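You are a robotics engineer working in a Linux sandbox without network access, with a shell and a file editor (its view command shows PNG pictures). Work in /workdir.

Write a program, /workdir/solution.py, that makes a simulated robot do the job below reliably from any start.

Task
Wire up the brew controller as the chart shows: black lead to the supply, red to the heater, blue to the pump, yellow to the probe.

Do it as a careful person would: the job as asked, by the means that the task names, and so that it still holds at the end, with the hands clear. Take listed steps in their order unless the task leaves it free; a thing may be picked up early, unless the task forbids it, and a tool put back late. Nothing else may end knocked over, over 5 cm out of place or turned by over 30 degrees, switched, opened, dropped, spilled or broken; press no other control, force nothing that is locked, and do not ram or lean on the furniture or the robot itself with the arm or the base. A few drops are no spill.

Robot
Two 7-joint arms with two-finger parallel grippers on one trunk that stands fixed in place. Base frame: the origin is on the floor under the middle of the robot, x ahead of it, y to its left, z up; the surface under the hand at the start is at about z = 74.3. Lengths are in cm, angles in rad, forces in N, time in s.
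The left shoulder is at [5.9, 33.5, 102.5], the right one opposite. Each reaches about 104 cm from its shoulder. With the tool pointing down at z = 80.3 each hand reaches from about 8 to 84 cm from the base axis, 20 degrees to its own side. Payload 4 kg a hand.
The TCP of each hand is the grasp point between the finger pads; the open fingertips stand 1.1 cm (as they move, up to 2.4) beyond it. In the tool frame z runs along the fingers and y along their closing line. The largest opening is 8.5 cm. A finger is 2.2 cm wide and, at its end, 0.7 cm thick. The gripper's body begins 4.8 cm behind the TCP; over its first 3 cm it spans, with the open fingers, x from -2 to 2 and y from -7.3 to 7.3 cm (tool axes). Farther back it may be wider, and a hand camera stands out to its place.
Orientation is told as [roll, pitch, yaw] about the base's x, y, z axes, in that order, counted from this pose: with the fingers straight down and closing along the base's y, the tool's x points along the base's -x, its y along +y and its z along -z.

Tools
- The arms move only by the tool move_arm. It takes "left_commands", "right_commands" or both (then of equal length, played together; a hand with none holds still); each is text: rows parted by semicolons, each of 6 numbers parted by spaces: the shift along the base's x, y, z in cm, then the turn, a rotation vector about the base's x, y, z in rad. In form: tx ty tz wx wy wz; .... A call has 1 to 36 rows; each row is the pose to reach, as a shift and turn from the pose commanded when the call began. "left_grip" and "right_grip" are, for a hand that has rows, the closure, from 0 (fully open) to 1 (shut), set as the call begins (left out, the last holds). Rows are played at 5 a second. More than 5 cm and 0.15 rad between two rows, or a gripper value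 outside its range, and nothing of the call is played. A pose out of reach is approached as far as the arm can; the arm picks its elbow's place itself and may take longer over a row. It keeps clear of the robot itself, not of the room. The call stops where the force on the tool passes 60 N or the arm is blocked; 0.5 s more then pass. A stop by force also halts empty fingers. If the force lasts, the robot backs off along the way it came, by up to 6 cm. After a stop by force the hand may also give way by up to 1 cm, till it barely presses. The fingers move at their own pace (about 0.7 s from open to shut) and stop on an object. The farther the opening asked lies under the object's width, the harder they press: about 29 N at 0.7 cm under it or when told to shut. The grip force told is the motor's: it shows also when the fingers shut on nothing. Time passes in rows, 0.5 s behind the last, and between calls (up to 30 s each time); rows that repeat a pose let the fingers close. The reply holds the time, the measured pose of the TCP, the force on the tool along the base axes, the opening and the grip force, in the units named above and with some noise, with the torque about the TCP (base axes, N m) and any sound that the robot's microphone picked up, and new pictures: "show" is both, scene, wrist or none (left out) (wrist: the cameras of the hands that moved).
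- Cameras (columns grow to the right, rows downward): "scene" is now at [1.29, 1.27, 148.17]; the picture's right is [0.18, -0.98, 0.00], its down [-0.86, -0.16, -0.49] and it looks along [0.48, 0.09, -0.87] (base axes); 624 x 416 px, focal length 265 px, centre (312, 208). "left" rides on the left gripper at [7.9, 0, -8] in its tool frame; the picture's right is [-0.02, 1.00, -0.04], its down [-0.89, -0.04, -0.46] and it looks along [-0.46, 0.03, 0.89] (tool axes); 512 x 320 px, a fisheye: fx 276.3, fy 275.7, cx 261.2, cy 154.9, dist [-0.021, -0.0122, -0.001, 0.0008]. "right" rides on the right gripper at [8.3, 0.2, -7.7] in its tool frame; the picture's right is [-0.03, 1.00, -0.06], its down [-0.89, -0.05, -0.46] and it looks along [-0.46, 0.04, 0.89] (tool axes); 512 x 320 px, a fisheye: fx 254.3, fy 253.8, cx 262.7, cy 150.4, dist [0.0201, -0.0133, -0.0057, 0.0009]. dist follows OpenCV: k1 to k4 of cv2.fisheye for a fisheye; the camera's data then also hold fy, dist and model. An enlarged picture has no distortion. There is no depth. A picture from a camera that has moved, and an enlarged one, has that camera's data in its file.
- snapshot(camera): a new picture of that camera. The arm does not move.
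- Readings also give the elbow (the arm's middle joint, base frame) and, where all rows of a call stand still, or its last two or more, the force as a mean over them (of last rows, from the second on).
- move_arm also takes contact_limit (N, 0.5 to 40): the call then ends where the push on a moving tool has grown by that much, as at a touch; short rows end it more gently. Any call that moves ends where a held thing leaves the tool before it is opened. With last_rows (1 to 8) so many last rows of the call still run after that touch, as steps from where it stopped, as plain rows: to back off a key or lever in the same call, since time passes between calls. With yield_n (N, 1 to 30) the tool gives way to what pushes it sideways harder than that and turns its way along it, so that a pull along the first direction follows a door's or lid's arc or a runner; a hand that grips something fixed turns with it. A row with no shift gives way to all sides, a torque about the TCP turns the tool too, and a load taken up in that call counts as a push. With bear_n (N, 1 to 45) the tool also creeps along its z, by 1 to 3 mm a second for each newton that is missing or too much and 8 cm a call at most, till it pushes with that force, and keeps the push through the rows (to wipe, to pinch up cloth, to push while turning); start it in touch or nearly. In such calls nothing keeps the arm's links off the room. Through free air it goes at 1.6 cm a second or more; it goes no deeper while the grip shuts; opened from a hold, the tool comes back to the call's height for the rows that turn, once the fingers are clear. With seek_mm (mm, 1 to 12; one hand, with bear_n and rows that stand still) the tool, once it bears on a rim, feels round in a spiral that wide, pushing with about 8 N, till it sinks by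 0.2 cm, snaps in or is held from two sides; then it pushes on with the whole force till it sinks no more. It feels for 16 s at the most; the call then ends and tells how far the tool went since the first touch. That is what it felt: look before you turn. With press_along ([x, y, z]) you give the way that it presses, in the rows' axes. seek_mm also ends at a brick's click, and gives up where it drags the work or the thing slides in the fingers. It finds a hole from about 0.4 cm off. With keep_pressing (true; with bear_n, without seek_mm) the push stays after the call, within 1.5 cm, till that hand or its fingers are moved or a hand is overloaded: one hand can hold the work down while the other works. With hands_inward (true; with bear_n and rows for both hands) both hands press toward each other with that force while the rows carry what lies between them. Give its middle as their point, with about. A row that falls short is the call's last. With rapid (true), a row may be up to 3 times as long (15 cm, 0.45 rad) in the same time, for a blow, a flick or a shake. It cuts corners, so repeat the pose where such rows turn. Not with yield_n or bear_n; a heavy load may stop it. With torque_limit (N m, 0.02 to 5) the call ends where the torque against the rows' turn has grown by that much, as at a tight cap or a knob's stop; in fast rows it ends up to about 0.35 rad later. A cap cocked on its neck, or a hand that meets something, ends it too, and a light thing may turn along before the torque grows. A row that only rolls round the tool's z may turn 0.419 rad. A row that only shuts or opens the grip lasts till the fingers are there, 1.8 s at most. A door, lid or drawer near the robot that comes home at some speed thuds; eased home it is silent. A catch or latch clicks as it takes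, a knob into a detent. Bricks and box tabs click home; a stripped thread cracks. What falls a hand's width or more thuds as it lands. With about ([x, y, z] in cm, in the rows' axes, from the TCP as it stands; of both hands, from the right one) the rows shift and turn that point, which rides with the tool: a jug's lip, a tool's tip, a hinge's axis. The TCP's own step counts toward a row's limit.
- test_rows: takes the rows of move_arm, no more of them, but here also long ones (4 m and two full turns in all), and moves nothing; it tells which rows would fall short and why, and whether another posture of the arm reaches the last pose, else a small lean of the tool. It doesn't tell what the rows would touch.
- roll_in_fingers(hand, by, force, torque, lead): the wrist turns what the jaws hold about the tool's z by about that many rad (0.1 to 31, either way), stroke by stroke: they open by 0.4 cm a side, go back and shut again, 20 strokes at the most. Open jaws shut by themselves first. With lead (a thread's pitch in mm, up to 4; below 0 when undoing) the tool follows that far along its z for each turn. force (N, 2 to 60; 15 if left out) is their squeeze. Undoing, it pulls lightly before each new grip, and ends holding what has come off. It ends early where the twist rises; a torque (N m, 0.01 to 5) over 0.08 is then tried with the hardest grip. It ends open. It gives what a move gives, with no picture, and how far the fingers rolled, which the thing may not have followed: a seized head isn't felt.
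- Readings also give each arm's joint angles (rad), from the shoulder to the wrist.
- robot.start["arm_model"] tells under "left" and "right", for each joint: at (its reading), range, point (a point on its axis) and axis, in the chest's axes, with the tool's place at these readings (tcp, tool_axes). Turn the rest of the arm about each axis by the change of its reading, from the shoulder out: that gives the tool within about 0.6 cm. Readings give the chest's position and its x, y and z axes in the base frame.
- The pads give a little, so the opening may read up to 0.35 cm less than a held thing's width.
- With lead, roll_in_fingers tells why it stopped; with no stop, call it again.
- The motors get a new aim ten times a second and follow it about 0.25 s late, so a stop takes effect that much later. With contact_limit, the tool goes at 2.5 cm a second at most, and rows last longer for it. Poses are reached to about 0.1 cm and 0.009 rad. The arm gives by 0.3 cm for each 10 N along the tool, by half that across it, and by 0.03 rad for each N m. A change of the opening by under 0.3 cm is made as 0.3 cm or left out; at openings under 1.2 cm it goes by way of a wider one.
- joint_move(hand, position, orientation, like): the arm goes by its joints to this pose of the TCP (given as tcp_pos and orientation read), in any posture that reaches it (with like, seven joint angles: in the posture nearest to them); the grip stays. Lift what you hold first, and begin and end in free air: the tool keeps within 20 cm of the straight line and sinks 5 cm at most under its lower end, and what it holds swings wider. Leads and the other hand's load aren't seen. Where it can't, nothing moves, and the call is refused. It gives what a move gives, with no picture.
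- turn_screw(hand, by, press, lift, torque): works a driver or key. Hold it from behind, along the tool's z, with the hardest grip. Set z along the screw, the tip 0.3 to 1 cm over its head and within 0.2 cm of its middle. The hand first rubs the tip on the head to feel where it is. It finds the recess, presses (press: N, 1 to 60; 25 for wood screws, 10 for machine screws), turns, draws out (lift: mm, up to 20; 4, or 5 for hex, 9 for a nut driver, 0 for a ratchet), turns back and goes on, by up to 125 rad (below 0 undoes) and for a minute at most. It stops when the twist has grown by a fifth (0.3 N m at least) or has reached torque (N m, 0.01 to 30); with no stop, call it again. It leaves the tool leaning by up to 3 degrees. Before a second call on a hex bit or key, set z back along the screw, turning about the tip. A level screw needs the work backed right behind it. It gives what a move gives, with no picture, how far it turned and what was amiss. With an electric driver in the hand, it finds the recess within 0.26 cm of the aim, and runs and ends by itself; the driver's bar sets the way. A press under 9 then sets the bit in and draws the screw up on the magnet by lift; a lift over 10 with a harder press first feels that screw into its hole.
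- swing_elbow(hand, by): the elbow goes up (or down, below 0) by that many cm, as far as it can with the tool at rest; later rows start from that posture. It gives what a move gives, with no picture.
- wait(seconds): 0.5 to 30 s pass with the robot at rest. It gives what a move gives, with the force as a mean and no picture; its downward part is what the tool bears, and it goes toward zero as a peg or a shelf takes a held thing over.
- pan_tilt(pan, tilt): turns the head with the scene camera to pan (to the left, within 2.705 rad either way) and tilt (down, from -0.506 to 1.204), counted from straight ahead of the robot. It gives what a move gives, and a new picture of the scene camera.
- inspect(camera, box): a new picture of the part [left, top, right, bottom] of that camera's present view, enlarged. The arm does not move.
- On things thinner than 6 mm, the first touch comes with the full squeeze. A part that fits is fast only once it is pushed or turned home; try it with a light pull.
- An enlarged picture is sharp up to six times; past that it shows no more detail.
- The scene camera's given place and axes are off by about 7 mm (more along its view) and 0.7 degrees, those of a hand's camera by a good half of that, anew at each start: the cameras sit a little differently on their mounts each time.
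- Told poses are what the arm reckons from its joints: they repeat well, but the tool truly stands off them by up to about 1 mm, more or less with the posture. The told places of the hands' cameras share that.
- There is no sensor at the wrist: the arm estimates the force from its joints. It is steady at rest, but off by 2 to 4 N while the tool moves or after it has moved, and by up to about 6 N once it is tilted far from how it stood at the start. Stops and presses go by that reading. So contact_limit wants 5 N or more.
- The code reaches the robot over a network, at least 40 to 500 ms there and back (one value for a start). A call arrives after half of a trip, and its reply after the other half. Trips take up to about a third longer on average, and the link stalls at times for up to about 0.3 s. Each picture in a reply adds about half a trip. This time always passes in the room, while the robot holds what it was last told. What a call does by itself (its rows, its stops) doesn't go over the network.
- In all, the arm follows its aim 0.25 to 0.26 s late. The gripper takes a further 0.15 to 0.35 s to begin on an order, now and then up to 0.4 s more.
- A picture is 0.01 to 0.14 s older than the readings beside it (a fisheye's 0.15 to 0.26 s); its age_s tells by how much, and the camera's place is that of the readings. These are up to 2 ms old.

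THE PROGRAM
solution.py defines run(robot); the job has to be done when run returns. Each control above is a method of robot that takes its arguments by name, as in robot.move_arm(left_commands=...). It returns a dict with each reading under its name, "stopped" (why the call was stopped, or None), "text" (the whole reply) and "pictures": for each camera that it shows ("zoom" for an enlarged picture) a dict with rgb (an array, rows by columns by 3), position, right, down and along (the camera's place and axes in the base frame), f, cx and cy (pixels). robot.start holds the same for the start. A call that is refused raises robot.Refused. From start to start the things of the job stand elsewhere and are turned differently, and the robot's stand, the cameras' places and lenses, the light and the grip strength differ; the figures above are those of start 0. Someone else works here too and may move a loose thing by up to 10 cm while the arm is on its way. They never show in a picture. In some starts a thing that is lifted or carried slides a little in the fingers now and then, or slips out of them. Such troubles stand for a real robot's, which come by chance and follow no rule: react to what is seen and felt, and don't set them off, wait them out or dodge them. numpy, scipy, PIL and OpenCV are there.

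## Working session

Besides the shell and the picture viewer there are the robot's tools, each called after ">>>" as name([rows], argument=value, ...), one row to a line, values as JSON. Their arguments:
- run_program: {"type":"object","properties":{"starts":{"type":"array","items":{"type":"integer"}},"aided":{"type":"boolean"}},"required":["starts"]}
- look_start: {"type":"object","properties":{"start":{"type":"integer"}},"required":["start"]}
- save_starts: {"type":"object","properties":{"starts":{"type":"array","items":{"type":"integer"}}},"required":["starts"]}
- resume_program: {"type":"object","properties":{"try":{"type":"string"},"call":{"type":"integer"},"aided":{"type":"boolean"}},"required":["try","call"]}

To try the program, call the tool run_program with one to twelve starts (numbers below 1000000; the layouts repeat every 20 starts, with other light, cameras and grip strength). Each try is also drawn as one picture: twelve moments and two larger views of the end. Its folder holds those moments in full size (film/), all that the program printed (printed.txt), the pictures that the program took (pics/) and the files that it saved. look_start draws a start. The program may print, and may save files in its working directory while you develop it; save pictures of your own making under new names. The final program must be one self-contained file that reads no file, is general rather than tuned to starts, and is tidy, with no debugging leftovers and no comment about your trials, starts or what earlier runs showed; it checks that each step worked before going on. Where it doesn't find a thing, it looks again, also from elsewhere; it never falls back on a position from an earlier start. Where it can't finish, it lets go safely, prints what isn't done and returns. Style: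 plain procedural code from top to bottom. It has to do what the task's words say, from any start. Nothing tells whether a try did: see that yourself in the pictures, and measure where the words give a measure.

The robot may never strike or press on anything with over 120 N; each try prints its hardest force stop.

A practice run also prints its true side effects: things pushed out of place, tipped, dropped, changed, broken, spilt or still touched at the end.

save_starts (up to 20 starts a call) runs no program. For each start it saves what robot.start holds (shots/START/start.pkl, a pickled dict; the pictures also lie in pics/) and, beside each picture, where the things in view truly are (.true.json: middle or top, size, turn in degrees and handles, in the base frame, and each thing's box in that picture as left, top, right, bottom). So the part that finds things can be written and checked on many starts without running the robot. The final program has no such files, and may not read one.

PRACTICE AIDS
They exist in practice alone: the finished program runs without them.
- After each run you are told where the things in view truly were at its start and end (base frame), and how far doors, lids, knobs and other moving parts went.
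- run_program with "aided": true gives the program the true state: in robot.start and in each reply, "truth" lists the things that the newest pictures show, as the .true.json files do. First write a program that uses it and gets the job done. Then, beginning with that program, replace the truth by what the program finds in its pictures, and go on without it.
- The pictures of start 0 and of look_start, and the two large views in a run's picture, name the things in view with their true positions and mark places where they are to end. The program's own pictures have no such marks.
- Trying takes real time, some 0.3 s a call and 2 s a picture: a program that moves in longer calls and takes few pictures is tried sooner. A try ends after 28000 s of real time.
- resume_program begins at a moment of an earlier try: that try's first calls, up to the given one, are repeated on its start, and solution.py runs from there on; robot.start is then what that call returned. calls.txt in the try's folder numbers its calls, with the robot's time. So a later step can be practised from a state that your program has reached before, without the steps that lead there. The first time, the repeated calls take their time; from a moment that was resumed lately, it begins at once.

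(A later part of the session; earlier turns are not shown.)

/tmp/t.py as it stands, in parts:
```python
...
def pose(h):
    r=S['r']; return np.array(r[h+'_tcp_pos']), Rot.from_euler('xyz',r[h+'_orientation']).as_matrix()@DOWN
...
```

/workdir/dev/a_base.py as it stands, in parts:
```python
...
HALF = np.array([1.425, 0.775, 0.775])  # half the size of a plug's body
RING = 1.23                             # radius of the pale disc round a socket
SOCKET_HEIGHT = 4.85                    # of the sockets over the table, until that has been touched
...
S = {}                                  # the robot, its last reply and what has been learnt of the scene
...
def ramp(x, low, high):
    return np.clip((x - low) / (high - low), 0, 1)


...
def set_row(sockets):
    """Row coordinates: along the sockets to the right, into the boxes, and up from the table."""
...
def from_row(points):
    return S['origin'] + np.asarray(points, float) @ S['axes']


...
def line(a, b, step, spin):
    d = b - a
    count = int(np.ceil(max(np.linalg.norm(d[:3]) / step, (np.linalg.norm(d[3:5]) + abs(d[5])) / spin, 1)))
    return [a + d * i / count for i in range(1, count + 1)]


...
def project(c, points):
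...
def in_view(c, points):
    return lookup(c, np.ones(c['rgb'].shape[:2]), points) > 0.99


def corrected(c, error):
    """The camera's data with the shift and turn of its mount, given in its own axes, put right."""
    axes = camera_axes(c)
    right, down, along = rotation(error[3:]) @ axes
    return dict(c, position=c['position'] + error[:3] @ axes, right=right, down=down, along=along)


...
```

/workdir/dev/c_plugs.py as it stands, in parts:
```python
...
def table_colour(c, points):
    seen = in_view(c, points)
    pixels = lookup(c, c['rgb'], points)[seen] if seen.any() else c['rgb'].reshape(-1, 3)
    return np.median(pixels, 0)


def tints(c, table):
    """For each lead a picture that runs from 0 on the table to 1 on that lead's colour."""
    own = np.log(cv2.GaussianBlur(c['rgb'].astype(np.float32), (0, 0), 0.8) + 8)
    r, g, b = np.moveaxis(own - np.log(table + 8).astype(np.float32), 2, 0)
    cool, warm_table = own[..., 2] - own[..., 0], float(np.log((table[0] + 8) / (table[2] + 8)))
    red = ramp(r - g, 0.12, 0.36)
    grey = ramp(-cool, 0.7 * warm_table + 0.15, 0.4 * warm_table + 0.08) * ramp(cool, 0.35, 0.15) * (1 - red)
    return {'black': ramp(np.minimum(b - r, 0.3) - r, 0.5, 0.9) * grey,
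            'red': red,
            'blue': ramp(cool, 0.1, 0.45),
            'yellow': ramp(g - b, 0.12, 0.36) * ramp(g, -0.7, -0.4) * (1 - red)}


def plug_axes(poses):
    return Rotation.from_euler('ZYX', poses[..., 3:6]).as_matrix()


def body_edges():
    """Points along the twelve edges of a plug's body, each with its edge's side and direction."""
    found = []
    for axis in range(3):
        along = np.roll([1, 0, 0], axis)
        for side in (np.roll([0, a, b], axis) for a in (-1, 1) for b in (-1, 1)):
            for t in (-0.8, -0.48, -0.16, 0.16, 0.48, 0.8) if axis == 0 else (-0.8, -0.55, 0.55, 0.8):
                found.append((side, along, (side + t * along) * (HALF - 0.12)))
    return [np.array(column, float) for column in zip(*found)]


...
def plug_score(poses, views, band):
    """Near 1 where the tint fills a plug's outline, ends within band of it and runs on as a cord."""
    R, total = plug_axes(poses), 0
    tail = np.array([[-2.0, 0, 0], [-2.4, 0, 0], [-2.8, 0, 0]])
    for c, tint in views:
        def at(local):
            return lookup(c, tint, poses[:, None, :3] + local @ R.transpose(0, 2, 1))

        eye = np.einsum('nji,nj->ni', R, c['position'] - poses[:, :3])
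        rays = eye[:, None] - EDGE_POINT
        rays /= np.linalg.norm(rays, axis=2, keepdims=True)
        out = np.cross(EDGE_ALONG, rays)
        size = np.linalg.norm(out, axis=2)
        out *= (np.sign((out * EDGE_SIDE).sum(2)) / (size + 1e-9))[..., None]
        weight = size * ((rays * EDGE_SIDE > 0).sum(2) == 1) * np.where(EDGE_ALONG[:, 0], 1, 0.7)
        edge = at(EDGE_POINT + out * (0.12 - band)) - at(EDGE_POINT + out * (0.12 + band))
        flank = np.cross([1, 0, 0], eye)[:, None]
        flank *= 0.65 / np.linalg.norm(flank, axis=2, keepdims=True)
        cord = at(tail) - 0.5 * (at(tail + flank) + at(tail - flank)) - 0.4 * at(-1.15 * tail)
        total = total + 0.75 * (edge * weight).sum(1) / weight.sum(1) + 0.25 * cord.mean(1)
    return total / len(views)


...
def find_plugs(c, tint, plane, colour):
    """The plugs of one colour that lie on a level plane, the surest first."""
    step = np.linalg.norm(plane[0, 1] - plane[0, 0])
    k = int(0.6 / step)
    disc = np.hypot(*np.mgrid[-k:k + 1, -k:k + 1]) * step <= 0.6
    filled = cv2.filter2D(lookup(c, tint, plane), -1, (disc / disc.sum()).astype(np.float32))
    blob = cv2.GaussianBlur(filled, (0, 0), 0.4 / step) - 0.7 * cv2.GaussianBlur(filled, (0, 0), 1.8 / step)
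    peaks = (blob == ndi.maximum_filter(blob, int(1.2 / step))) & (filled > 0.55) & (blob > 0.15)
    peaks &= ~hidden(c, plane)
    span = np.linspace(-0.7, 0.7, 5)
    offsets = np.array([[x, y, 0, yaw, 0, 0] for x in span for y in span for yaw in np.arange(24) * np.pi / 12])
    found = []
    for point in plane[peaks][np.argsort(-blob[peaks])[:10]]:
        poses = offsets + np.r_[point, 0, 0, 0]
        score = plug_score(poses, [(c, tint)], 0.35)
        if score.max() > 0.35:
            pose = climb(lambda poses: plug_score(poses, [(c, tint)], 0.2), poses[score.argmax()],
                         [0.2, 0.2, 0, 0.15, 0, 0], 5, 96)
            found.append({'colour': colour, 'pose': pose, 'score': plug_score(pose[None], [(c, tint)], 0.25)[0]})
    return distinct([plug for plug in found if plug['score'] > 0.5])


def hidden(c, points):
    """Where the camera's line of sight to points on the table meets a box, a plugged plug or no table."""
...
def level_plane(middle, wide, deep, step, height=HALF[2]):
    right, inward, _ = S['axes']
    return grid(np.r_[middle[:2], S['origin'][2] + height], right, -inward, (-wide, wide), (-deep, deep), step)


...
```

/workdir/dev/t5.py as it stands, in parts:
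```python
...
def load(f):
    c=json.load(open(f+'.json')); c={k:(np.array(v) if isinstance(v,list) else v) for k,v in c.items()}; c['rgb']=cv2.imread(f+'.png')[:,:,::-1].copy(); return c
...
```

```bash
        goal = holding(hand, held, front + 7 * UP, yaw)
        if goal is None or holding(hand, held, front, yaw) is None:
            continue
        usual = in_hand(GRASPS[0])
        if any(holding(other, usual, front + 3 * S['axes'][1], yaw) is not None
               and at_socket(other, usual, k, -2.5, 0.2 * -SIDE[other]) is not None for other in SIDE for k in sockets):
            way = carry_way(hand, held, start, goal)
            if way:
                return way, holding(hand, held, front, yaw)
    return None


def choose(colour, plugs, hands, sockets):
    """The best next step for a lead: a plug, a hand, a grasp and a socket (None to lay it elsewhere)."""
    plans = []
    own = [plug for plug in plugs if plug['colour'] == colour][:3]
    options = [list(takes(plug, plugs, hands)) for plug in own]
    for plug, ways in zip(own, options):
        doubt = 8 * max(0, 0.8 - plug['score']) + sum(
            3 for place in S['failed'] if np.linalg.norm(place - plug['pose'][:3]) < 2)
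        order = sorted(sockets, key=lambda k: np.linalg.norm(S['sockets'][k] - plug['pose'][:3]))
        if len(sockets) > 1 and sum(map(bool, options)) < 2:
            order.reverse()                       # the longer way draws the other plug out into the open
        for rank, k in enumerate(order):
            for hand, grasp, x in [way for way in ways if way[1]['fit']][:14]:
                found = way_to_socket(hand, in_hand(grasp), x, k)
                if found:
                    cost = doubt + grasp['cost'] + rank + 2 * abs(found[1]) + 0.01 * np.linalg.norm(to_wrist(hand, x[:3], tool_axes(x)))
                    plans.append((cost, plug, hand, grasp, k))
                    break
        for hand, grasp, x in ways[:1]:
            plans.append((doubt + grasp['cost'] + 4, plug, hand, grasp, None))
    return min(plans, key=lambda plan: plan[0])[1:] if plans else None


# ---------------------------------------------------------------- handling a plug

def approach(colour, plugs, sockets):
    """Brings a hand over a plug that it has just seen from two sides; gives the plan for it, or None."""
    hands, before = list(SIDE), None
    for _ in range(5):
        plan = choose(colour, plugs, hands, sockets)
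        if plan is None:
            return None
        plug, hand, grasp, k = plan
        log('  plan', colour, to_row(plug['pose'][:3]), round(wrap(plug['pose'][3] - heading(S['axes'][1])), 2), round(plug['score'], 2), hand, {k: round(v, 2) for k, v in grasp.items()}, k)  #dev
        over = shifted(over_plug(hand, grasp, plug['pose']), 9 * UP)
        if plug.get('sure') and np.abs(over - here(hand))[[3, 4, 5]].max() < 0.3:
            return plan
        aside = [shifted(over, 4 * UP + side * 6 * tool_axes(over)[:, 1]) for side in (1, -1, 0.5, -0.5)]
        aside = sorted((x for x in aside if passable(hand, [x, over], hull(3.0), 1.0)),
                       key=lambda x: np.linalg.norm(to_wrist(hand, x[:3], tool_axes(x))))
        hands = [hand]
        if not travel(hand, aside[0] if aside and before is None else over, opening=4.5):
            S['failed'].append(plug['pose'][:3])
            return None
        seen, c, maps = look_close(hand, plug['pose'][:3], 7.0)
        same = [other for other in seen if other['colour'] == colour
                and np.linalg.norm((other['pose'] - plug['pose'])[:2]) < 2.5]
        log('  seen', [(p['colour'], to_row(p['pose'][:3]), round(p['score'], 2)) for p in seen])  #dev
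        if not same:
            S['failed'].append(plug['pose'][:3])
            return None
        plug = min(same, key=lambda other: np.linalg.norm((other['pose'] - plug['pose'])[:2]))
        views = [(c, maps[colour])]
        plug['pose'] = climb(lambda poses: plug_score(poses, views, 0.1), plug['pose'], [0.1, 0.1, 0, 0.06, 0, 0])
        if before is not None:
            both = views + [before]
            pose = climb(lambda poses: plug_score(poses, both, 0.25), plug['pose'], [0.2, 0.2, 0.6, 0.05, 0.15, 0.1], 8, 240)
            pose = climb(lambda poses: plug_score(poses, both, 0.1), pose, [0.06, 0.06, 0.2, 0.03, 0.08, 0.08], 8, 240)
            scores = [plug_score(pose[None], [view], 0.25)[0] for view in both]
            log('  stereo', to_row(pose[:3]), pose[4:], 'flat', to_row(plug['pose'][:3]), np.array(scores), truth_of(colour, plug['pose']))  #dev
            plug['sure'] = min(scores) > 0.45
            if plug['sure'] and (pose[2] - plug['pose'][2] > 0.4):
                plug['pose'] = pose
        before = views[0]
        plug['score'] = 1.0
        plugs = [plug] + [other for other in seen if other is not plug and other['colour'] != colour] + [
            dict(other, colour=None) for other in seen if other is not plug and other['colour'] == colour]
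        sockets = sockets if k is None else [k]
    return None


def truth_of(colour, pose):  #dev
    ts = [t for t in S.get('truth') or [] if t['name'] == colour + ' plug']  #dev
    if not ts: return ''  #dev
    t = min(ts, key=lambda t: np.linalg.norm(np.array(t['centre']) - pose[:3]))  #dev
    d = (pose[:3] - t['centre']) @ plug_axes(pose) - [-0.075 if colour == 'yellow' else 0.125, 0, 0]  #dev
    return f"err {d} yaw {wrap(2 * (pose[3] - np.radians(t['yaw'] - 90))) / 2:.2f} tilt {t['tilt']}"  #dev


def take(plug, hand, grasp):
    """Goes down beside the plug till the fingertips touch, and shuts; gives how it is held, or None."""
    pose = plug['pose']
    x = over_plug(hand, grasp, pose)
    move(hand, shifted(x, 5 * UP), opening=grasp['opening'], hold=3)
    move(hand, shifted(x, 2.0 * UP), step=1.0, hold=0, contact_limit=8)
    touched = not move(hand, shifted(x, -0.65 * UP), step=0.15, hold=1, contact_limit=6)
    above = here(hand)[2] - x[2]
    log('  touch', touched, round(above, 2), reading(hand, 'wrist_force'))  #dev
    if above > 0.7:
        move(hand, shifted(here(hand), 5 * UP))
        return None
    lying = pose[2] - S['origin'][2] < HALF[2] + 0.3
    rest = above + 0.2 if touched and lying else 0.0
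    move(hand, shifted(x, rest * UP))
    width = grip(hand, 0.0)
    log('  width', width, reading(hand, 'wrist_force'))  #dev
    if not (1.3 < width < 1.8 if grasp['back'] < 2 else 0.15 < width < 1.3):
        grip(hand, grasp['opening'])
        move(hand, shifted(here(hand), 5 * UP))
        return None
    axes, place = in_hand(grasp)
    if lying and rest > 0.3:                      # it was a cord that stopped the fingers
        place = place + rest * UP
    return axes, place


def look_in_hand(hand, held):
    p, R = tool_pose(hand)
    front = p - R @ held[0].T @ held[1]
    c = zoom(hand, front + np.array([[a, b, 0] for a in (-3.5, 2.2) for b in (-2.5, 2.5)]) @ held[0] @ R.T)
    keep('hand', (hand, c, held, here(hand), S['lead'], S.get('truth'), S['reply'][hand + '_opening']))  #dev
    return c


def push_home(hand, held, k, roll, pin):
    """Pushes the pin into socket k, feeling round it where it meets the front; tells whether it went home."""
    right, inward, _ = S['axes']
    start = pin + 0.6
    home = at_socket(hand, held, k, 0, roll)
    move(hand, at_socket(hand, held, k, 3, roll, 3.5), at_socket(hand, held, k, 2.6, roll), step=1.5, hold=0, contact_limit=10)
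    for a, b in ((0, 0), (0, 1), (0, -1), (1, 0), (-1, 0), (1, 1), (-1, 1), (1, -1), (-1, -1), (0, 2), (0, -2), (0, 3), (0, -3)):
        x = shifted(home, 0.3 * (a * right + b * UP) - start * inward)
        move(hand, x, step=0.7)
        if np.linalg.norm((here(hand) - x)[:3]) > 0.05:
            move(hand, x)
        base, aim, gap, seated = reading(hand, 'wrist_force'), start, start, False
        while aim > -2.8:
            by = 1.0 if aim == start else 0.45
            reply = nudge(hand, by * inward, rows=3)
            aim, last, gap = aim - by, gap, (home - here(hand))[:3] @ inward
            force = (base - reading(hand, 'wrist_force')) @ inward
            log('   push', (a, b), round(aim, 2), round(gap, 2), round(force, 1), S['axes'] @ (reading(hand, 'wrist_force') - base), S['axes'] @ (here(hand) - x)[:3], reply.get('heard'))  #dev
            seated = 'snap' in str(reply.get('heard'))
            if seated or reply['stopped'] or (force > 9 and last - gap < 0.06 and gap > pin - 0.35):
                break
        if seated:
            reply = nudge(hand, 0.3 * inward, rows=2)
            aim, gap = aim - 0.3, (home - here(hand))[:3] @ inward
            log('   home', round(aim, 2), round(gap, 2), S['axes'] @ (reading(hand, 'wrist_force') - base))  #dev
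            nudge(hand, (aim - gap) * inward, rows=2)
            return True
        nudge(hand, (aim - start) * inward, rows=4)
    return False


def let_go(hand):
    grip(hand, 2.7)
    x = here(hand)
    move(hand, shifted(x, 2 * UP - 0.2 * S['axes'][1]), shifted(x, 8 * UP - 1.5 * S['axes'][1]), step=1.5, hold=0)


def lay_down(hand, held, sockets):
    found = way_to_table(hand, held, here(hand), sockets)
    log('  lay', None if found is None else to_row(found[1][:3]))  #dev
    if found and move(hand, *found[0], step=2, contact_limit=15):
        move(hand, shifted(found[1], 0.1 * UP), step=0.8, contact_limit=7)
    else:
        x = here(hand)
        move(hand, np.r_[x[:2], S['origin'][2] + TIP + 0.3, x[3:]], step=0.8, contact_limit=7)
    let_go(hand)


def open_sockets(colour):
    return [k for k, label in enumerate(S['labels']) if label == LEADS[colour] and k not in S['seated']]


def wire(colour):
    S['lead'], S['failed'] = colour, []
    for _ in range(7):
        sockets = open_sockets(colour)
        if not sockets:
            return
        plugs = look_round()
        log(colour, sockets, [(p['colour'], to_row(p['pose'][:3])[:2], round(p['score'], 2)) for p in plugs if p['colour'] == colour], S['reply']['time_s'])  #dev
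        plan = approach(colour, plugs, sockets)
        if plan is None:
            continue
        plug, hand, grasp, k = plan
        held = take(plug, hand, grasp)
        if held is None:
            S['failed'].append(plug['pose'][:3])
            continue
        found = None if k is None else way_to_socket(hand, held, here(hand), k)
        if found:
            look_in_hand(hand, held)
            if move(hand, *found[0], step=2, contact_limit=15):
                look_in_hand(hand, held)
                if push_home(hand, held, k, found[1], 1.4 if colour == 'yellow' else 0.95):
                    S['seated'][k] = colour
                    let_go(hand)
                    continue
                move(hand, shifted(here(hand), 3 * UP - 6 * S['axes'][1]), step=1.5)
        lay_down(hand, held, sockets)


def run(robot):
    S.update(robot=robot, reply=robot.start, seated={})
    clear_view()
    if not survey():
        print('Not done: the sockets were not found, so no lead is plugged in.')
        return
    for colour in LEADS:
        wire(colour)
    look_round()  #dev
    for hand in SIDE:
        park(hand)
    for colour, name in LEADS.items():
        if open_sockets(colour):
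            print(f'Not done: the {colour} lead does not join the controller and the {name.lower()}.')
EOF
echo "dev/a_base.py dev/b_survey.py dev/c_plugs.py dev/d_act.py" > dev/LIB
cat > build <<'EOF'
#!/bin/bash
# build [final] : makes solution.py from the parts; 'final' strips the #dev lines
cd /workdir; cat $(cat dev/LIB) > solution.py
if [ "$1" = final ]; then grep -v '#dev$' solution.py | cat -s > /tmp/s.py; python3 - <<'P'
import re
s=open('/workdir/solution.py').read()
s=''.join(l for l in s.splitlines(True) if not l.rstrip().endswith('#dev'))
open('/workdir/solution.py','w').write(re.sub(r'\n{4,}','\n\n\n',s))
P
fi
python3 -m py_compile solution.py && wc -l solution.py
EOF
chmod +x build; ./build
cat > dev/t12.py <<'EOF'
import time
class Fake: pass
for L in range(20):
    D=pickle.load(open(f'data/{L}.pkl','rb')); t0=time.time()
    S.update(seated={},failed=[]); set_row(D['sock']); plugs=[]
    cs=[corrected(c,D['cal']['scene']) for c in D['tiles']]
    tb=table_colour(cs[1],level_plane(from_row([0,-10,0]),24,7,0.5))
    for c,e in zip(cs,(-43,0,43)):
        maps=tints(c,tb)
        for col in LEADS: plugs+=find_plugs(c,maps[col],level_plane(from_row([e,5,0]),26,28,0.2),col)
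    plugs=distinct(plugs); out=[]; t1=time.time()
    for col,ks in zip(LEADS,([0,3],[1,5],[2,6],[4,7])):
        p=choose(col,plugs,list(SIDE),ks); sc=' '.join(f"{q['score']:.2f}"[1:] for q in plugs if q['colour']==col)
        out.append(f"[{sc}] "+('NONE' if p is None else f"{p[1][0]}{p[3]} b{p[2]['back']} o{p[2]['opening']} f{p[2]['facing']} t{p[2]['tilt']} r{p[2]['roll']}".replace(' b1.8','').replace(' o2.8','').replace(' f1','').replace(' t0.2 ',' ').replace(' r0 ','')).removesuffix(' r0'))
    print(L,round(t1-t0,1),round(time.time()-t1,1),' | '.join(out))
EOF
./rt dev/t12.py
```

```text
1009 solution.py
0 0.7 1.2 [.88 .83 .51] r3 f-1 | [.93 .91 .53 .52] l1 | [.92 .92] r2 | [.92 .92] r7
1 0.7 1.3 [.92 .84 .52] r3 | [.95 .93 .51] l1 | [.90 .89] r2 | [.91 .88] r7
2 0.8 1.3 [.73 .69 .55] r3 f-1 | [.94 .94] l1 o2.2 | [.98 .89] l2 | [.87 .87] r7
3 0.7 1.3 [.65 .60] r3 f-1 | [.90 .90 .55 .51] l1 | [.98 .97] l2 | [.91 .90 .52 .50 .50] r7
4 0.7 1.4 [.62 .60] r3 | [.94 .93] l1 | [.97 .66] l2 | [.90 .89] r7
5 0.7 1.0 [.62] rNone t0.0 | [.92 .92 .64 .51] l1 | [.98 .91] l2 | [.92 .88] r7 t0.35
6 0.7 1.1 [.70 .58] l3 | [.96 .95] l1 | [.65 .65] l2 | [.86 .85 .51] r7
7 0.7 1.0 [.65 .65] r3 o2.2 f-1 r-0.15 | [.95 .93] l1 | [.94 .79] l2 | [.90 .86 .53 .52 .52] r7
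8 0.7 0.9 [.77 .57 .54] r3 | [.95 .94] l1 | [.58 .57] lNone f-1 t0.0 | [.89 .86] r7
9 0.7 1.1 [.66 .64] r3 f-1 | [.95 .94] l1 | [.92 .84] l2 f-1 | [.94 .90 .51] r7 r-0.15
10 0.8 1.2 [.81 .59 .52 .51] r3 f-1 r-0.15 | [.76 .75 .54 .51 .51 .51] rNone b4.1 o1.6 | [.96 .80] l2 | [.93 .92] r7
11 0.7 1.1 [.70 .53] r0 t0.5 r-0.28 | [.95 .93 .52] l1 r0.15 | [.97 .89] l2 | [.91 .90] r7
12 0.7 1.3 [.74 .63] r3 t0.35 r-0.28 | [.92 .92] l1 | [.68 .66] l2 | [.94 .92] r7 t0.35 r0.15
13 0.7 1.7 [.66 .62 .56] r3 | [.94 .94] l1 r0.15 | [.96 .90] l2 | [.91 .89 .51] r7
14 0.7 0.9 [.60 .60] r3 f-1 | [.75 .73] lNone b4.1 o1.6 | [.88 .75] r2 | [.92 .90] r7
15 0.7 1.1 [.54 .52] r0 f-1 | [.89 .87] l1 | [.87 .87] l2 r0.28 | [.87 .86 .52 .51] r7 f-1
16 0.6 1.1 [.75 .64] r3 o2.2 | [.95 .95] l1 | [.66 .58] l2 | [.92 .90 .53 .51 .51 .51 .51] r7
17 0.8 1.5 [.86 .83 .54] r3 t0.5 | [.94 .91] l1 | [.91 .91] l2 f-1 | [.88 .82 .52 .50 .50 .50 .50] r7
18 0.8 0.7 [.79 .72] l3 | [.94 .90] l1 | [.68 .67] lNone b4.1 o1.6 f-1 t0.0 | [.71 .51] r7
19 0.7 1.5 [.78 .78] r3 | [.94 .92] l1 | [.98 .98] l2 | [.92 .92] r7
```

```bash
cd /workdir && cat > dev/draw.py <<'EOF'
from PIL import Image
def draw_plug(c,pose,tint=None,size=200,half=3.5):
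    R=plug_axes(pose); uv=project(c,pose[:3])[0]; s=c['f']/((pose[:3]-c['position'])@c['along'])*half; k=size/(2*s)
    A=np.array([[k,0,size/2-k*(uv[0]-0.5)-0.5],[0,k,size/2-k*(uv[1]-0.5)-0.5]])
    outs=[]
    for src in ([c['rgb']] if tint is None else [c['rgb'],np.dstack([tint*255]*3).astype(np.uint8)]):
        im=cv2.warpAffine(src,A,(size,size),flags=cv2.INTER_CUBIC)
        P=np.array([[a,b,d] for a in(-1,1) for b in(-1,1) for d in(-1,1)])*HALF
        q=(project(c,pose[:3]+P@R.T)-uv)*k+size/2
        cv2.polylines(im,[cv2.convexHull((q*16).astype(np.int32))],True,(0,255,0),1,cv2.LINE_AA,4)
        q=((project(c,pose[:3]+np.array([[1.425,0,0],[2.4,0,0]])@R.T)-uv)*k+size/2)
        cv2.line(im,tuple((q[0]*16).astype(int)),tuple((q[1]*16).astype(int)),(0,255,255),1,cv2.LINE_AA,4); outs.append(im)
    return np.hstack(outs)
def sheet(ims,cols):
    while len(ims)%cols: ims.append(ims[0]*0)
    Image.fromarray(np.vstack([np.hstack(ims[i:i+cols]) for i in range(0,len(ims),cols)])).save('view/m.png')
EOF
cat dev/draw.py - > dev/t13.py <<'EOF'
ims=[]
for L in (4,6,8,16):
    D=pickle.load(open(f'data/{L}.pkl','rb'))
    S.update(seated={},failed=[]); set_row(D['sock'])
    cs=[corrected(c,D['cal']['scene']) for c in D['tiles']]
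    tb=table_colour(cs[1],level_plane(from_row([0,-10,0]),24,7,0.5))
    for c,e,col in ((cs[0],-43,'blue'),(cs[2],43,'black')):
        maps=tints(c,tb)
        for p in find_plugs(c,maps[col],level_plane(from_row([e,5,0]),26,28,0.2),col)[:2]:
            im=draw_plug(c,p['pose'],maps[col],160); cv2.putText(im,f"{L} {p['score']:.2f}",(2,14),0,0.5,(255,255,0)); ims.append(im)
sheet(ims,4)
EOF
./rt dev/t13.py
```

```text
(no output)
```

View /workdir/view/m.png

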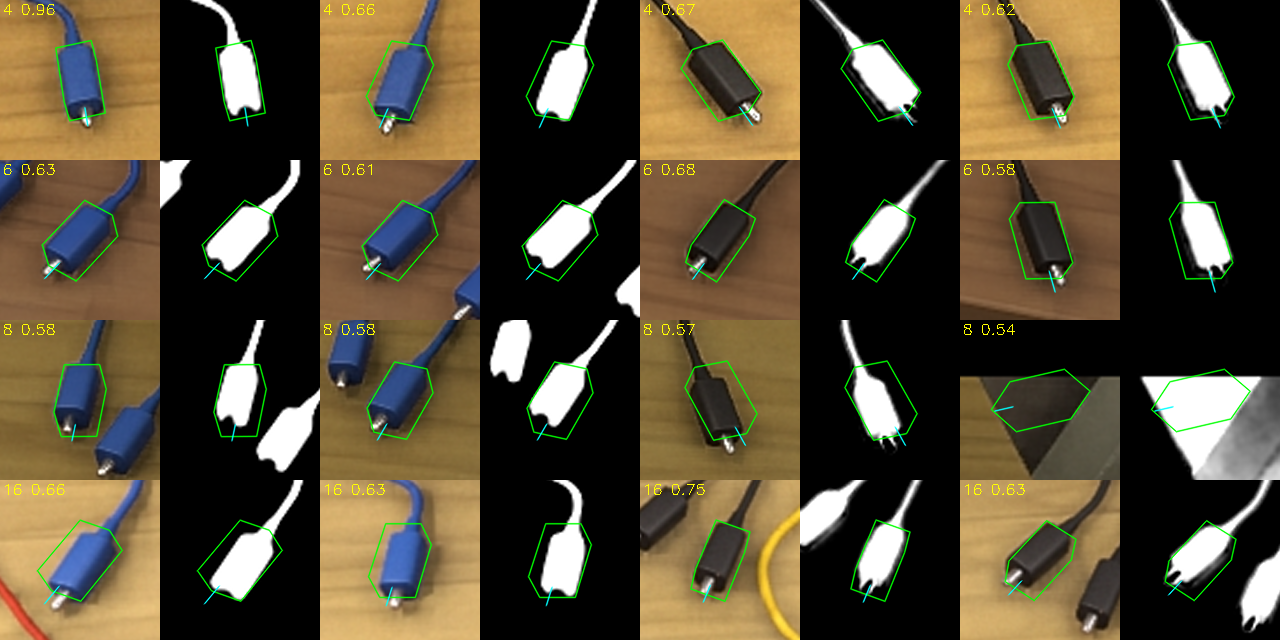

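```bash
cd /workdir && python3 - <<'EOF'
import re
s=open('dev/c_plugs.py').read()
s=s.replace("(HALF - 0.12)","(HALF - ROUND)").replace("out * (0.12 - band)","out * (ROUND - band)").replace("out * (0.12 + band)","out * (ROUND + band)")
s=s.replace("ramp(cool, 0.1, 0.45)","ramp(cool, 0.05, 0.35)")
s=s.replace("    peaks &= ~hidden(c, plane)\n","    peaks &= ~hidden(c, plane) & ndi.minimum_filter(in_view(c, plane), int(3 / step))\n")
s=s.replace("'score': plug_score(pose[None], [(c, tint)], 0.25)[0]","'score': plug_score(pose[None], [(c, tint)], 0.28)[0]")
s=s.replace("for t in (-0.8, -0.48, -0.16, 0.16, 0.48, 0.8) if axis == 0 else (-0.8, -0.55, 0.55, 0.8):","for t in (-0.85, -0.51, -0.17, 0.17, 0.51, 0.85) if axis == 0 else (-0.95, -0.7, 0.7, 0.95):")
open('dev/c_plugs.py','w').write(s)
s=open('dev/a_base.py').read()
s=s.replace("RING = 1.23 ","ROUND = 0.3                             # radius of its edges\nRING = 1.23 ")
open('dev/a_base.py','w').write(s)
EOF
./rt dev/t12.py | cut -c1-150; ./build
```

```text
0 0.8 1.6 [.94 .93 .50] r3 f-1 | [.89 .88 .55 .53 .51 .51] l1 | [.95 .95] r2 | [.90 .90 .52] r7
1 0.9 1.6 [.96 .93 .52] r3 | [.92 .89 .51 .50] l1 | [.95 .93 .53 .52] NONE | [.90 .86 .50 .50] r7
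2 0.9 1.5 [.92 .89 .53] r3 f-1 | [.94 .91 .51] l1 o2.2 | [.98 .95] l2 | [.91 .91] r7
3 0.8 1.6 [.88 .85] r3 f-1 | [.87 .86 .55 .52 .51 .51] l1 | [.98 .97] l2 | [.93 .91 .56 .53 .52 .51 .51 .50] r7
4 0.8 1.6 [.90 .89] r3 | [.94 .92] l1 | [.99 .94] l2 | [.94 .93 .51 .50] r7
5 0.8 1.4 [.65 .51] rNone t0.0 | [.92 .92 .69 .68] l1 | [.98 .94] l2 | [.92 .91 .52 .51 .50] r7 t0.35
6 0.8 1.7 [.87 .69] r3 | [.95 .95 .51 .51] l1 | [.95 .95 .57] l2 | [.83 .81 .52 .51 .51] r7
7 0.8 1.3 [.85 .83] r3 o2.2 f-1 r-0.15 | [.95 .92 .51] l1 | [.99 .93] l2 | [.90 .89 .55 .55 .54 .51] r7
8 0.8 1.5 [.90 .61 .60] r3 | [.95 .95 .51 .51 .51] l1 | [.88 .87] lNone f-1 t-0.25 | [.92 .92 .51] r7
9 0.7 1.3 [.89 .85] r3 f-1 | [.95 .94] l1 | [.95 .93] l2 f-1 | [.93 .88 .52 .52 .52 .51 .51 .50] r7 r0.15
10 0.9 1.3 [.93 .65 .56 .54] r3 f-1 r-0.15 | [.74 .73 .55 .55 .51 .51 .51] NONE | [.97 .95] l2 | [.91 .90] r7
11 0.8 1.3 [.72 .54] r0 t0.5 r-0.28 | [.95 .90 .55 .51 .50] l1 r0.15 | [.98 .94] l2 | [.84 .84 .50] r7
12 0.7 1.7 [.85 .70 .51] r3 t0.35 r-0.28 | [.92 .92] l1 | [.94 .89] l2 | [.93 .92 .51 .51] r7 t0.35 r0.15
13 0.9 2.0 [.64 .61 .57] r3 | [.95 .94] l1 r0.15 | [.98 .95 .56] l2 | [.94 .93 .53 .52 .51 .50] r7
14 0.7 1.0 [.79 .65] r3 f-1 | [.74 .73] l1 o2.2 | [.95 .95] r2 | [.92 .90 .51] r7
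15 0.7 1.2 [.60 .54] r0 f-1 | [.88 .81] l1 | [.94 .93] l2 r0.28 | [.84 .83 .52 .52 .52] r7 f-1
16 0.7 1.3 [.92 .67] r3 o2.2 | [.93 .93 .53] l1 | [.92 .91] l2 | [.94 .94 .54 .52 .52 .52] r7
17 0.8 1.7 [.95 .91] r3 r-0.15 | [.93 .89 .53 .51] l1 | [.95 .94] l2 f-1 | [.87 .81 .53 .52 .52 .52 .52 .51 .50] r7
18 0.8 0.8 [.88 .74] l3 | [.94 .85] l5 | [.75 .75] lNone b4.1 o1.6 f-1 t0.0 | [.77 .54 .50] r7
19 0.8 1.7 [.87 .87] r3 | [.93 .91] l1 | [.99 .98] l2 | [.92 .91 .51 .51 .51 .50 .50 .50] r7
1010 solution.py
```

>>> run_program(starts=[0], aided=true)

```text
start 0: the program ran to its end; ended at 2156 s after 1219 calls; force stops 0; side effects: none; picture: runs/014_start0/film.png
truly, at the start (base frame, cm): black lead middle [74.0, -19.9, 74.6]; black plug middle [60.2, -20.9, 75.1], turned -69.0 degrees; black plug middle [62.5, -24.0, 75.1], turned -93.0 degrees; red lead middle [39.8, 42.9, 74.6]; red plug middle [49.9, 52.9, 75.1], turned -49.0 degrees; red plug middle [50.4, 48.3, 75.1], turned -43.0 degrees; blue lead middle [52.6, 31.1, 74.6]; blue plug middle [43.3, 26.8, 75.1], turned -96.0 degrees; blue plug middle [45.8, 21.2, 75.1], turned -99.0 degrees; yellow lead middle [63.3, -40.9, 74.6]; yellow plug middle [73.9, -30.5, 75.1], turned -58.0 degrees; yellow plug middle [75.6, -38.3, 75.1], turned -54.0 degrees
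truly, at the end (base frame, cm): black lead middle [45.0, 1.3, 69.5]; black plug middle [41.9, 0.3, 50.1], turned 14.0 degrees; black plug middle [58.1, 9.0, 79.2], turned 104.0 degrees; red lead middle [50.8, 7.8, 77.1]; red plug middle [60.4, -0.8, 79.2], turned -77.0 degrees; red plug middle [55.4, 20.5, 79.2], turned -76.0 degrees; blue lead middle [54.5, 3.2, 76.9]; blue plug middle [62.1, -7.5, 79.2], turned 103.0 degrees; blue plug middle [56.9, 13.9, 79.1], turned 104.0 degrees; yellow lead middle [48.3, -4.2, 77.2]; yellow plug middle [58.7, -7.1, 75.2], turned -34.0 degrees; yellow plug middle [59.4, 4.1, 79.2], turned -76.0 degrees
Not done: the black lead does not join the controller and the supply.
Not done: the yellow lead does not join the controller and the probe.
```

```bash
cd /workdir/runs/014_start0 && ls | head -20 && grep -v '^     ' log.txt | cut -c1-200 | head -70
```

```text
000_survey.pkl
001_round.pkl
002_close.pkl
003_close.pkl
004_hand.pkl
005_hand.pkl
006_round.pkl
007_round.pkl
008_round.pkl
009_round.pkl
010_round.pkl
011_round.pkl
012_round.pkl
013_close.pkl
014_close.pkl
015_hand.pkl
016_hand.pkl
017_round.pkl
018_close.pkl
019_close.pkl
survey [5, 7, 4, 4, 4, 4, 4, 4, 5, 7, 8] spacing [7.16 6.84 5.09 5.09 5.08 6.91 7.06] n [ 0.04  0.03 -0.03 -0.04 -0.04 -0.04  0.07  0.02] z [79.15 79.12 79.11 79.12 79.13 79.13 79.11 79.11] slack 0.07
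black [0, 3] [('black', array([27.24, -6.73]), np.float64(0.94)), ('black', array([30.74, -5.09]), np.float64(0.93))] 89.3
  plan black [30.74 -5.09  0.78] 2.86 0.93 right {'back': 1.8, 'opening': 2.8, 'facing': -1, 'tilt': 0.2, 'roll': 0, 'fit': 1, 'cost': 0.5} 3
  seen [('black', array([30.4 , -5.23,  0.78]), np.float64(0.95)), ('black', array([26.94, -6.77,  0.78]), np.float64(0.83))]
  plan black [30.5  -5.07  0.78] 2.85 1.0 right {'back': 1.8, 'opening': 2.8, 'facing': -1, 'tilt': 0.2, 'roll': 0, 'fit': 1, 'cost': 0.5} 3
  seen [('black', array([30.47, -5.28,  0.78]), np.float64(0.89)), ('black', array([26.99, -6.75,  0.78]), np.float64(0.85))]
  stereo [30.52 -5.09  0.88] [ 0.06 -0.11] flat [30.54 -5.18  0.78] [0.87 0.9 ] err [ 0.04 -0.03 -0.05] yaw -0.01 tilt 90
  plan black [30.54 -5.18  0.78] 2.85 1.0 right {'back': 1.8, 'opening': 2.8, 'facing': -1, 'tilt': 0.2, 'roll': 0, 'fit': 1, 'cost': 0.5} 3
   !! move_arm stopped in row 18 (right hand): the force on the tool changed by as much as was asked; the commanded pose now lies on the row's line, as far along as the tool got None
  touch True -0.04 [-0.3  0.2  2.1]
  width 1.56 [-0.3  0.2  1.1]
   push (0, 0) 0.55 0.64 3.6 [ 0.48 -3.61  1.8 ] [-0.03  0.91  0.14] None
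   push (0, 0) 0.1 0.45 8.6 [ 2.06 -8.61  4.3 ] [-0.02  1.1   0.15] None
   push (0, 0) -0.35 0.31 14.0 [  2.73 -14.01   5.7 ] [-0.03  1.24  0.17] None
   !! move_arm None snap
   push (0, 0) -0.8 -0.1 15.6 [  3.28 -15.58   5.1 ] [-0.02  1.65  0.21] snap
   home -1.1 -0.12 [  5.1  -20.44   6.6 ]
black [0] [('black', array([70.35, 31.65]), np.float64(0.55))] 158.3
black [0] [('black', array([70.36, 31.62]), np.float64(0.56))] 158.3
black [0] [('black', array([70.35, 31.62]), np.float64(0.56))] 158.3
black [0] [('black', array([70.35, 31.62]), np.float64(0.56))] 158.3
black [0] [('black', array([70.36, 31.62]), np.float64(0.55))] 158.3
black [0] [('black', array([70.36, 31.63]), np.float64(0.56))] 158.3
red [1, 5] [('red', array([-47.68,   0.73]), np.float64(0.89)), ('red', array([-43.06,   0.08]), np.float64(0.89)), ('red', array([-39.43, -20.52]), np.float64(0.57)), ('red', array([-44.91,  -5.53]),
  plan red [-43.06   0.08   0.78] 0.61 0.89 left {'back': 1.8, 'opening': 2.8, 'facing': 1, 'tilt': 0.2, 'roll': 0, 'fit': 1, 'cost': 0.0} 1
  seen [('red', array([-42.43,   0.06,   0.78]), np.float64(0.95)), ('red', array([-47.06,   0.7 ,   0.78]), np.float64(0.94))]
  plan red [-42.5    0.05   0.78] 0.57 1.0 left {'back': 1.8, 'opening': 2.8, 'facing': 1, 'tilt': 0.2, 'roll': 0, 'fit': 1, 'cost': 0.0} 1
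  seen [('red', array([-42.53,  -0.06,   0.78]), np.float64(0.95)), ('red', array([-47.17,   0.69,   0.78]), np.float64(0.94)), ('red', array([-38.74,  -6.85,   0.78]), np.float64(0.56))]
  stereo [-42.55   0.04   0.98] [-0.09 -0.02] flat [-42.52   0.02   0.78] [0.95 0.95] err [-0.07 -0.04 -0.05] yaw 0.02 tilt 90
  plan red [-42.52   0.02   0.78] 0.6 1.0 left {'back': 1.8, 'opening': 2.8, 'facing': 1, 'tilt': 0.2, 'roll': 0, 'fit': 1, 'cost': 0.0} 1
   !! move_arm stopped in row 18 (left hand): the force on the tool changed by as much as was asked; the commanded pose now lies on the row's line, as far along as the tool got None
  touch True -0.15 [-0.3  0.9  0.5]
  width 1.56 [-0.2  0.5 -0.5]
   push (0, 0) 0.55 0.82 3.8 [-1.63 -3.83  1.9 ] [0.12 0.73 0.02] None
   push (0, 0) 0.1 0.62 8.9 [-2.33 -8.9   3.6 ] [0.11 0.93 0.05] None
   !! move_arm None snap
   push (0, 0) -0.35 0.15 8.5 [-1.09 -8.48  3.4 ] [0.1  1.4  0.07] snap
   home -0.65 0.15 [ -1.3  -13.67   5.4 ]
red [5] [('red', array([-40.55,  -6.17]), np.float64(0.93)), ('red', array([-27.28, -19.98]), np.float64(0.51))] 221.8
  plan red [-40.55  -6.17   0.78] 0.82 0.93 left {'back': 1.8, 'opening': 2.8, 'facing': 1, 'tilt': 0.35, 'roll': 0, 'fit': 1, 'cost': 0.45} 5
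  seen [('red', array([-40.  ,  -6.06,   0.78]), np.float64(0.95))]
  plan red [-40.02  -6.09   0.78] 0.83 1.0 left {'back': 1.8, 'opening': 2.8, 'facing': 1, 'tilt': 0.35, 'roll': 0, 'fit': 1, 'cost': 0.45} 5
  seen [('red', array([-40.07,  -6.15,   0.78]), np.float64(0.94)), ('red', array([-33.92, -12.68,   0.78]), np.float64(0.56))]
  stereo [-40.07  -6.11   1.08] [-0.12 -0.02] flat [-40.03  -6.15   0.78] [0.94 0.95] err [-0.05 -0.01 -0.05] yaw 0.00 tilt 90
  plan red [-40.03  -6.15   0.78] 0.82 1.0 left {'back': 1.8, 'opening': 2.8, 'facing': 1, 'tilt': 0.35, 'roll': 0, 'fit': 1, 'cost': 0.45} 5
   !! move_arm stopped in row 18 (left hand): the force on the tool changed by as much as was asked; the commanded pose now lies on the row's line, as far along as the tool got None
  touch True -0.14 [-0.3 -0.5  1.1]
  width 1.56 [ 0.9 -0.9  0. ]
   push (0, 0) 0.55 0.8 6.1 [-0.64 -6.12  0.7 ] [0.01 0.75 0.07] None
   push (0, 0) 0.1 0.69 10.9 [ -3.42 -10.9    2.4 ] [0.02 0.86 0.06] None
   push (0, 0) -0.35 0.37 13.6 [ -3.56 -13.65   3.1 ] [-0.    1.18  0.07] None
   !! move_arm None snap
   push (0, 0) -0.8 0.16 17.2 [ -4.71 -17.18   4.4 ] [0.03 1.39 0.09] snap
   home -1.1 0.15 [ -6.11 -21.78   5.4 ]
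blue [2, 6] [('blue', array([-23.51, -11.99]), np.float64(0.95)), ('blue', array([-17.39, -10.86]), np.float64(0.95))] 284.5
  plan blue [-17.39 -10.86   0.78] 2.74 0.95 right {'back': 1.8, 'opening': 2.8, 'facing': 1, 'tilt': 0.2, 'roll': 0, 'fit': 1, 'cost': 0.0} 2
  seen [('blue', array([-17.27, -10.8 ,   0.78]), np.float64(0.97)), ('blue', array([-23.42, -11.91,   0.78]), np.float64(0.95)), ('red', array([-12.27,  -5.8 ,   0.78]), np.float64(0.55))]
  plan blue [-17.3  -10.83   0.78] 2.76 1.0 right {'back': 1.8, 'opening': 2.8, 'facing': 1, 'tilt': 0.2, 'roll': 0, 'fit': 1, 'cost': 0.0} 2
  seen [('blue', array([-17.22, -10.88,   0.78]), np.float64(0.96)), ('blue', array([-23.35, -11.93,   0.78]), np.float64(0.96)), ('red', array([-11.48,  -5.15,   0.78]), np.float64(0.53)), ('blue', a
  stereo [-17.26 -10.88   0.99] [-0.12 -0.11] flat [-17.25 -10.84   0.78] [0.97 0.97] err [-0.09 -0.01 -0.05] yaw 0.02 tilt 90
  plan blue [-17.25 -10.84   0.78] 2.77 1.0 right {'back': 1.8, 'opening': 2.8, 'facing': 1, 'tilt': 0.2, 'roll': 0, 'fit': 1, 'cost': 0.0} 2
   !! move_arm stopped in row 18 (right hand): the force on the tool changed by as much as was asked; the commanded pose now lies on the row's line, as far along as the tool got None
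  touch True -0.05 [0.5 0.8 1.4]
  width 1.56 [1.2 0.7 0. ]
   push (0, 0) 0.55 0.71 4.5 [ 0.27 -4.48  2.8 ] [-0.    0.84  0.1 ] None
   push (0, 0) 0.1 0.48 9.3 [ 1.8  -9.27  5.1 ] [-0.    1.07  0.11] None
   !! move_arm None snap
   push (0, 0) -0.35 0.09 10.4 [  2.06 -10.36   5.3 ] [-0.02  1.46  0.12] snap
   home -0.65 0.08 [  3.56 -14.83   7.  ]
blue [6] [('blue', array([-20.23, -18.19]), np.float64(0.94)), ('blue', array([-12.84,  -1.28]), np.float64(0.57)), ('blue', array([-6.56, -4.27]), np.float64(0.51))] 338.1
```

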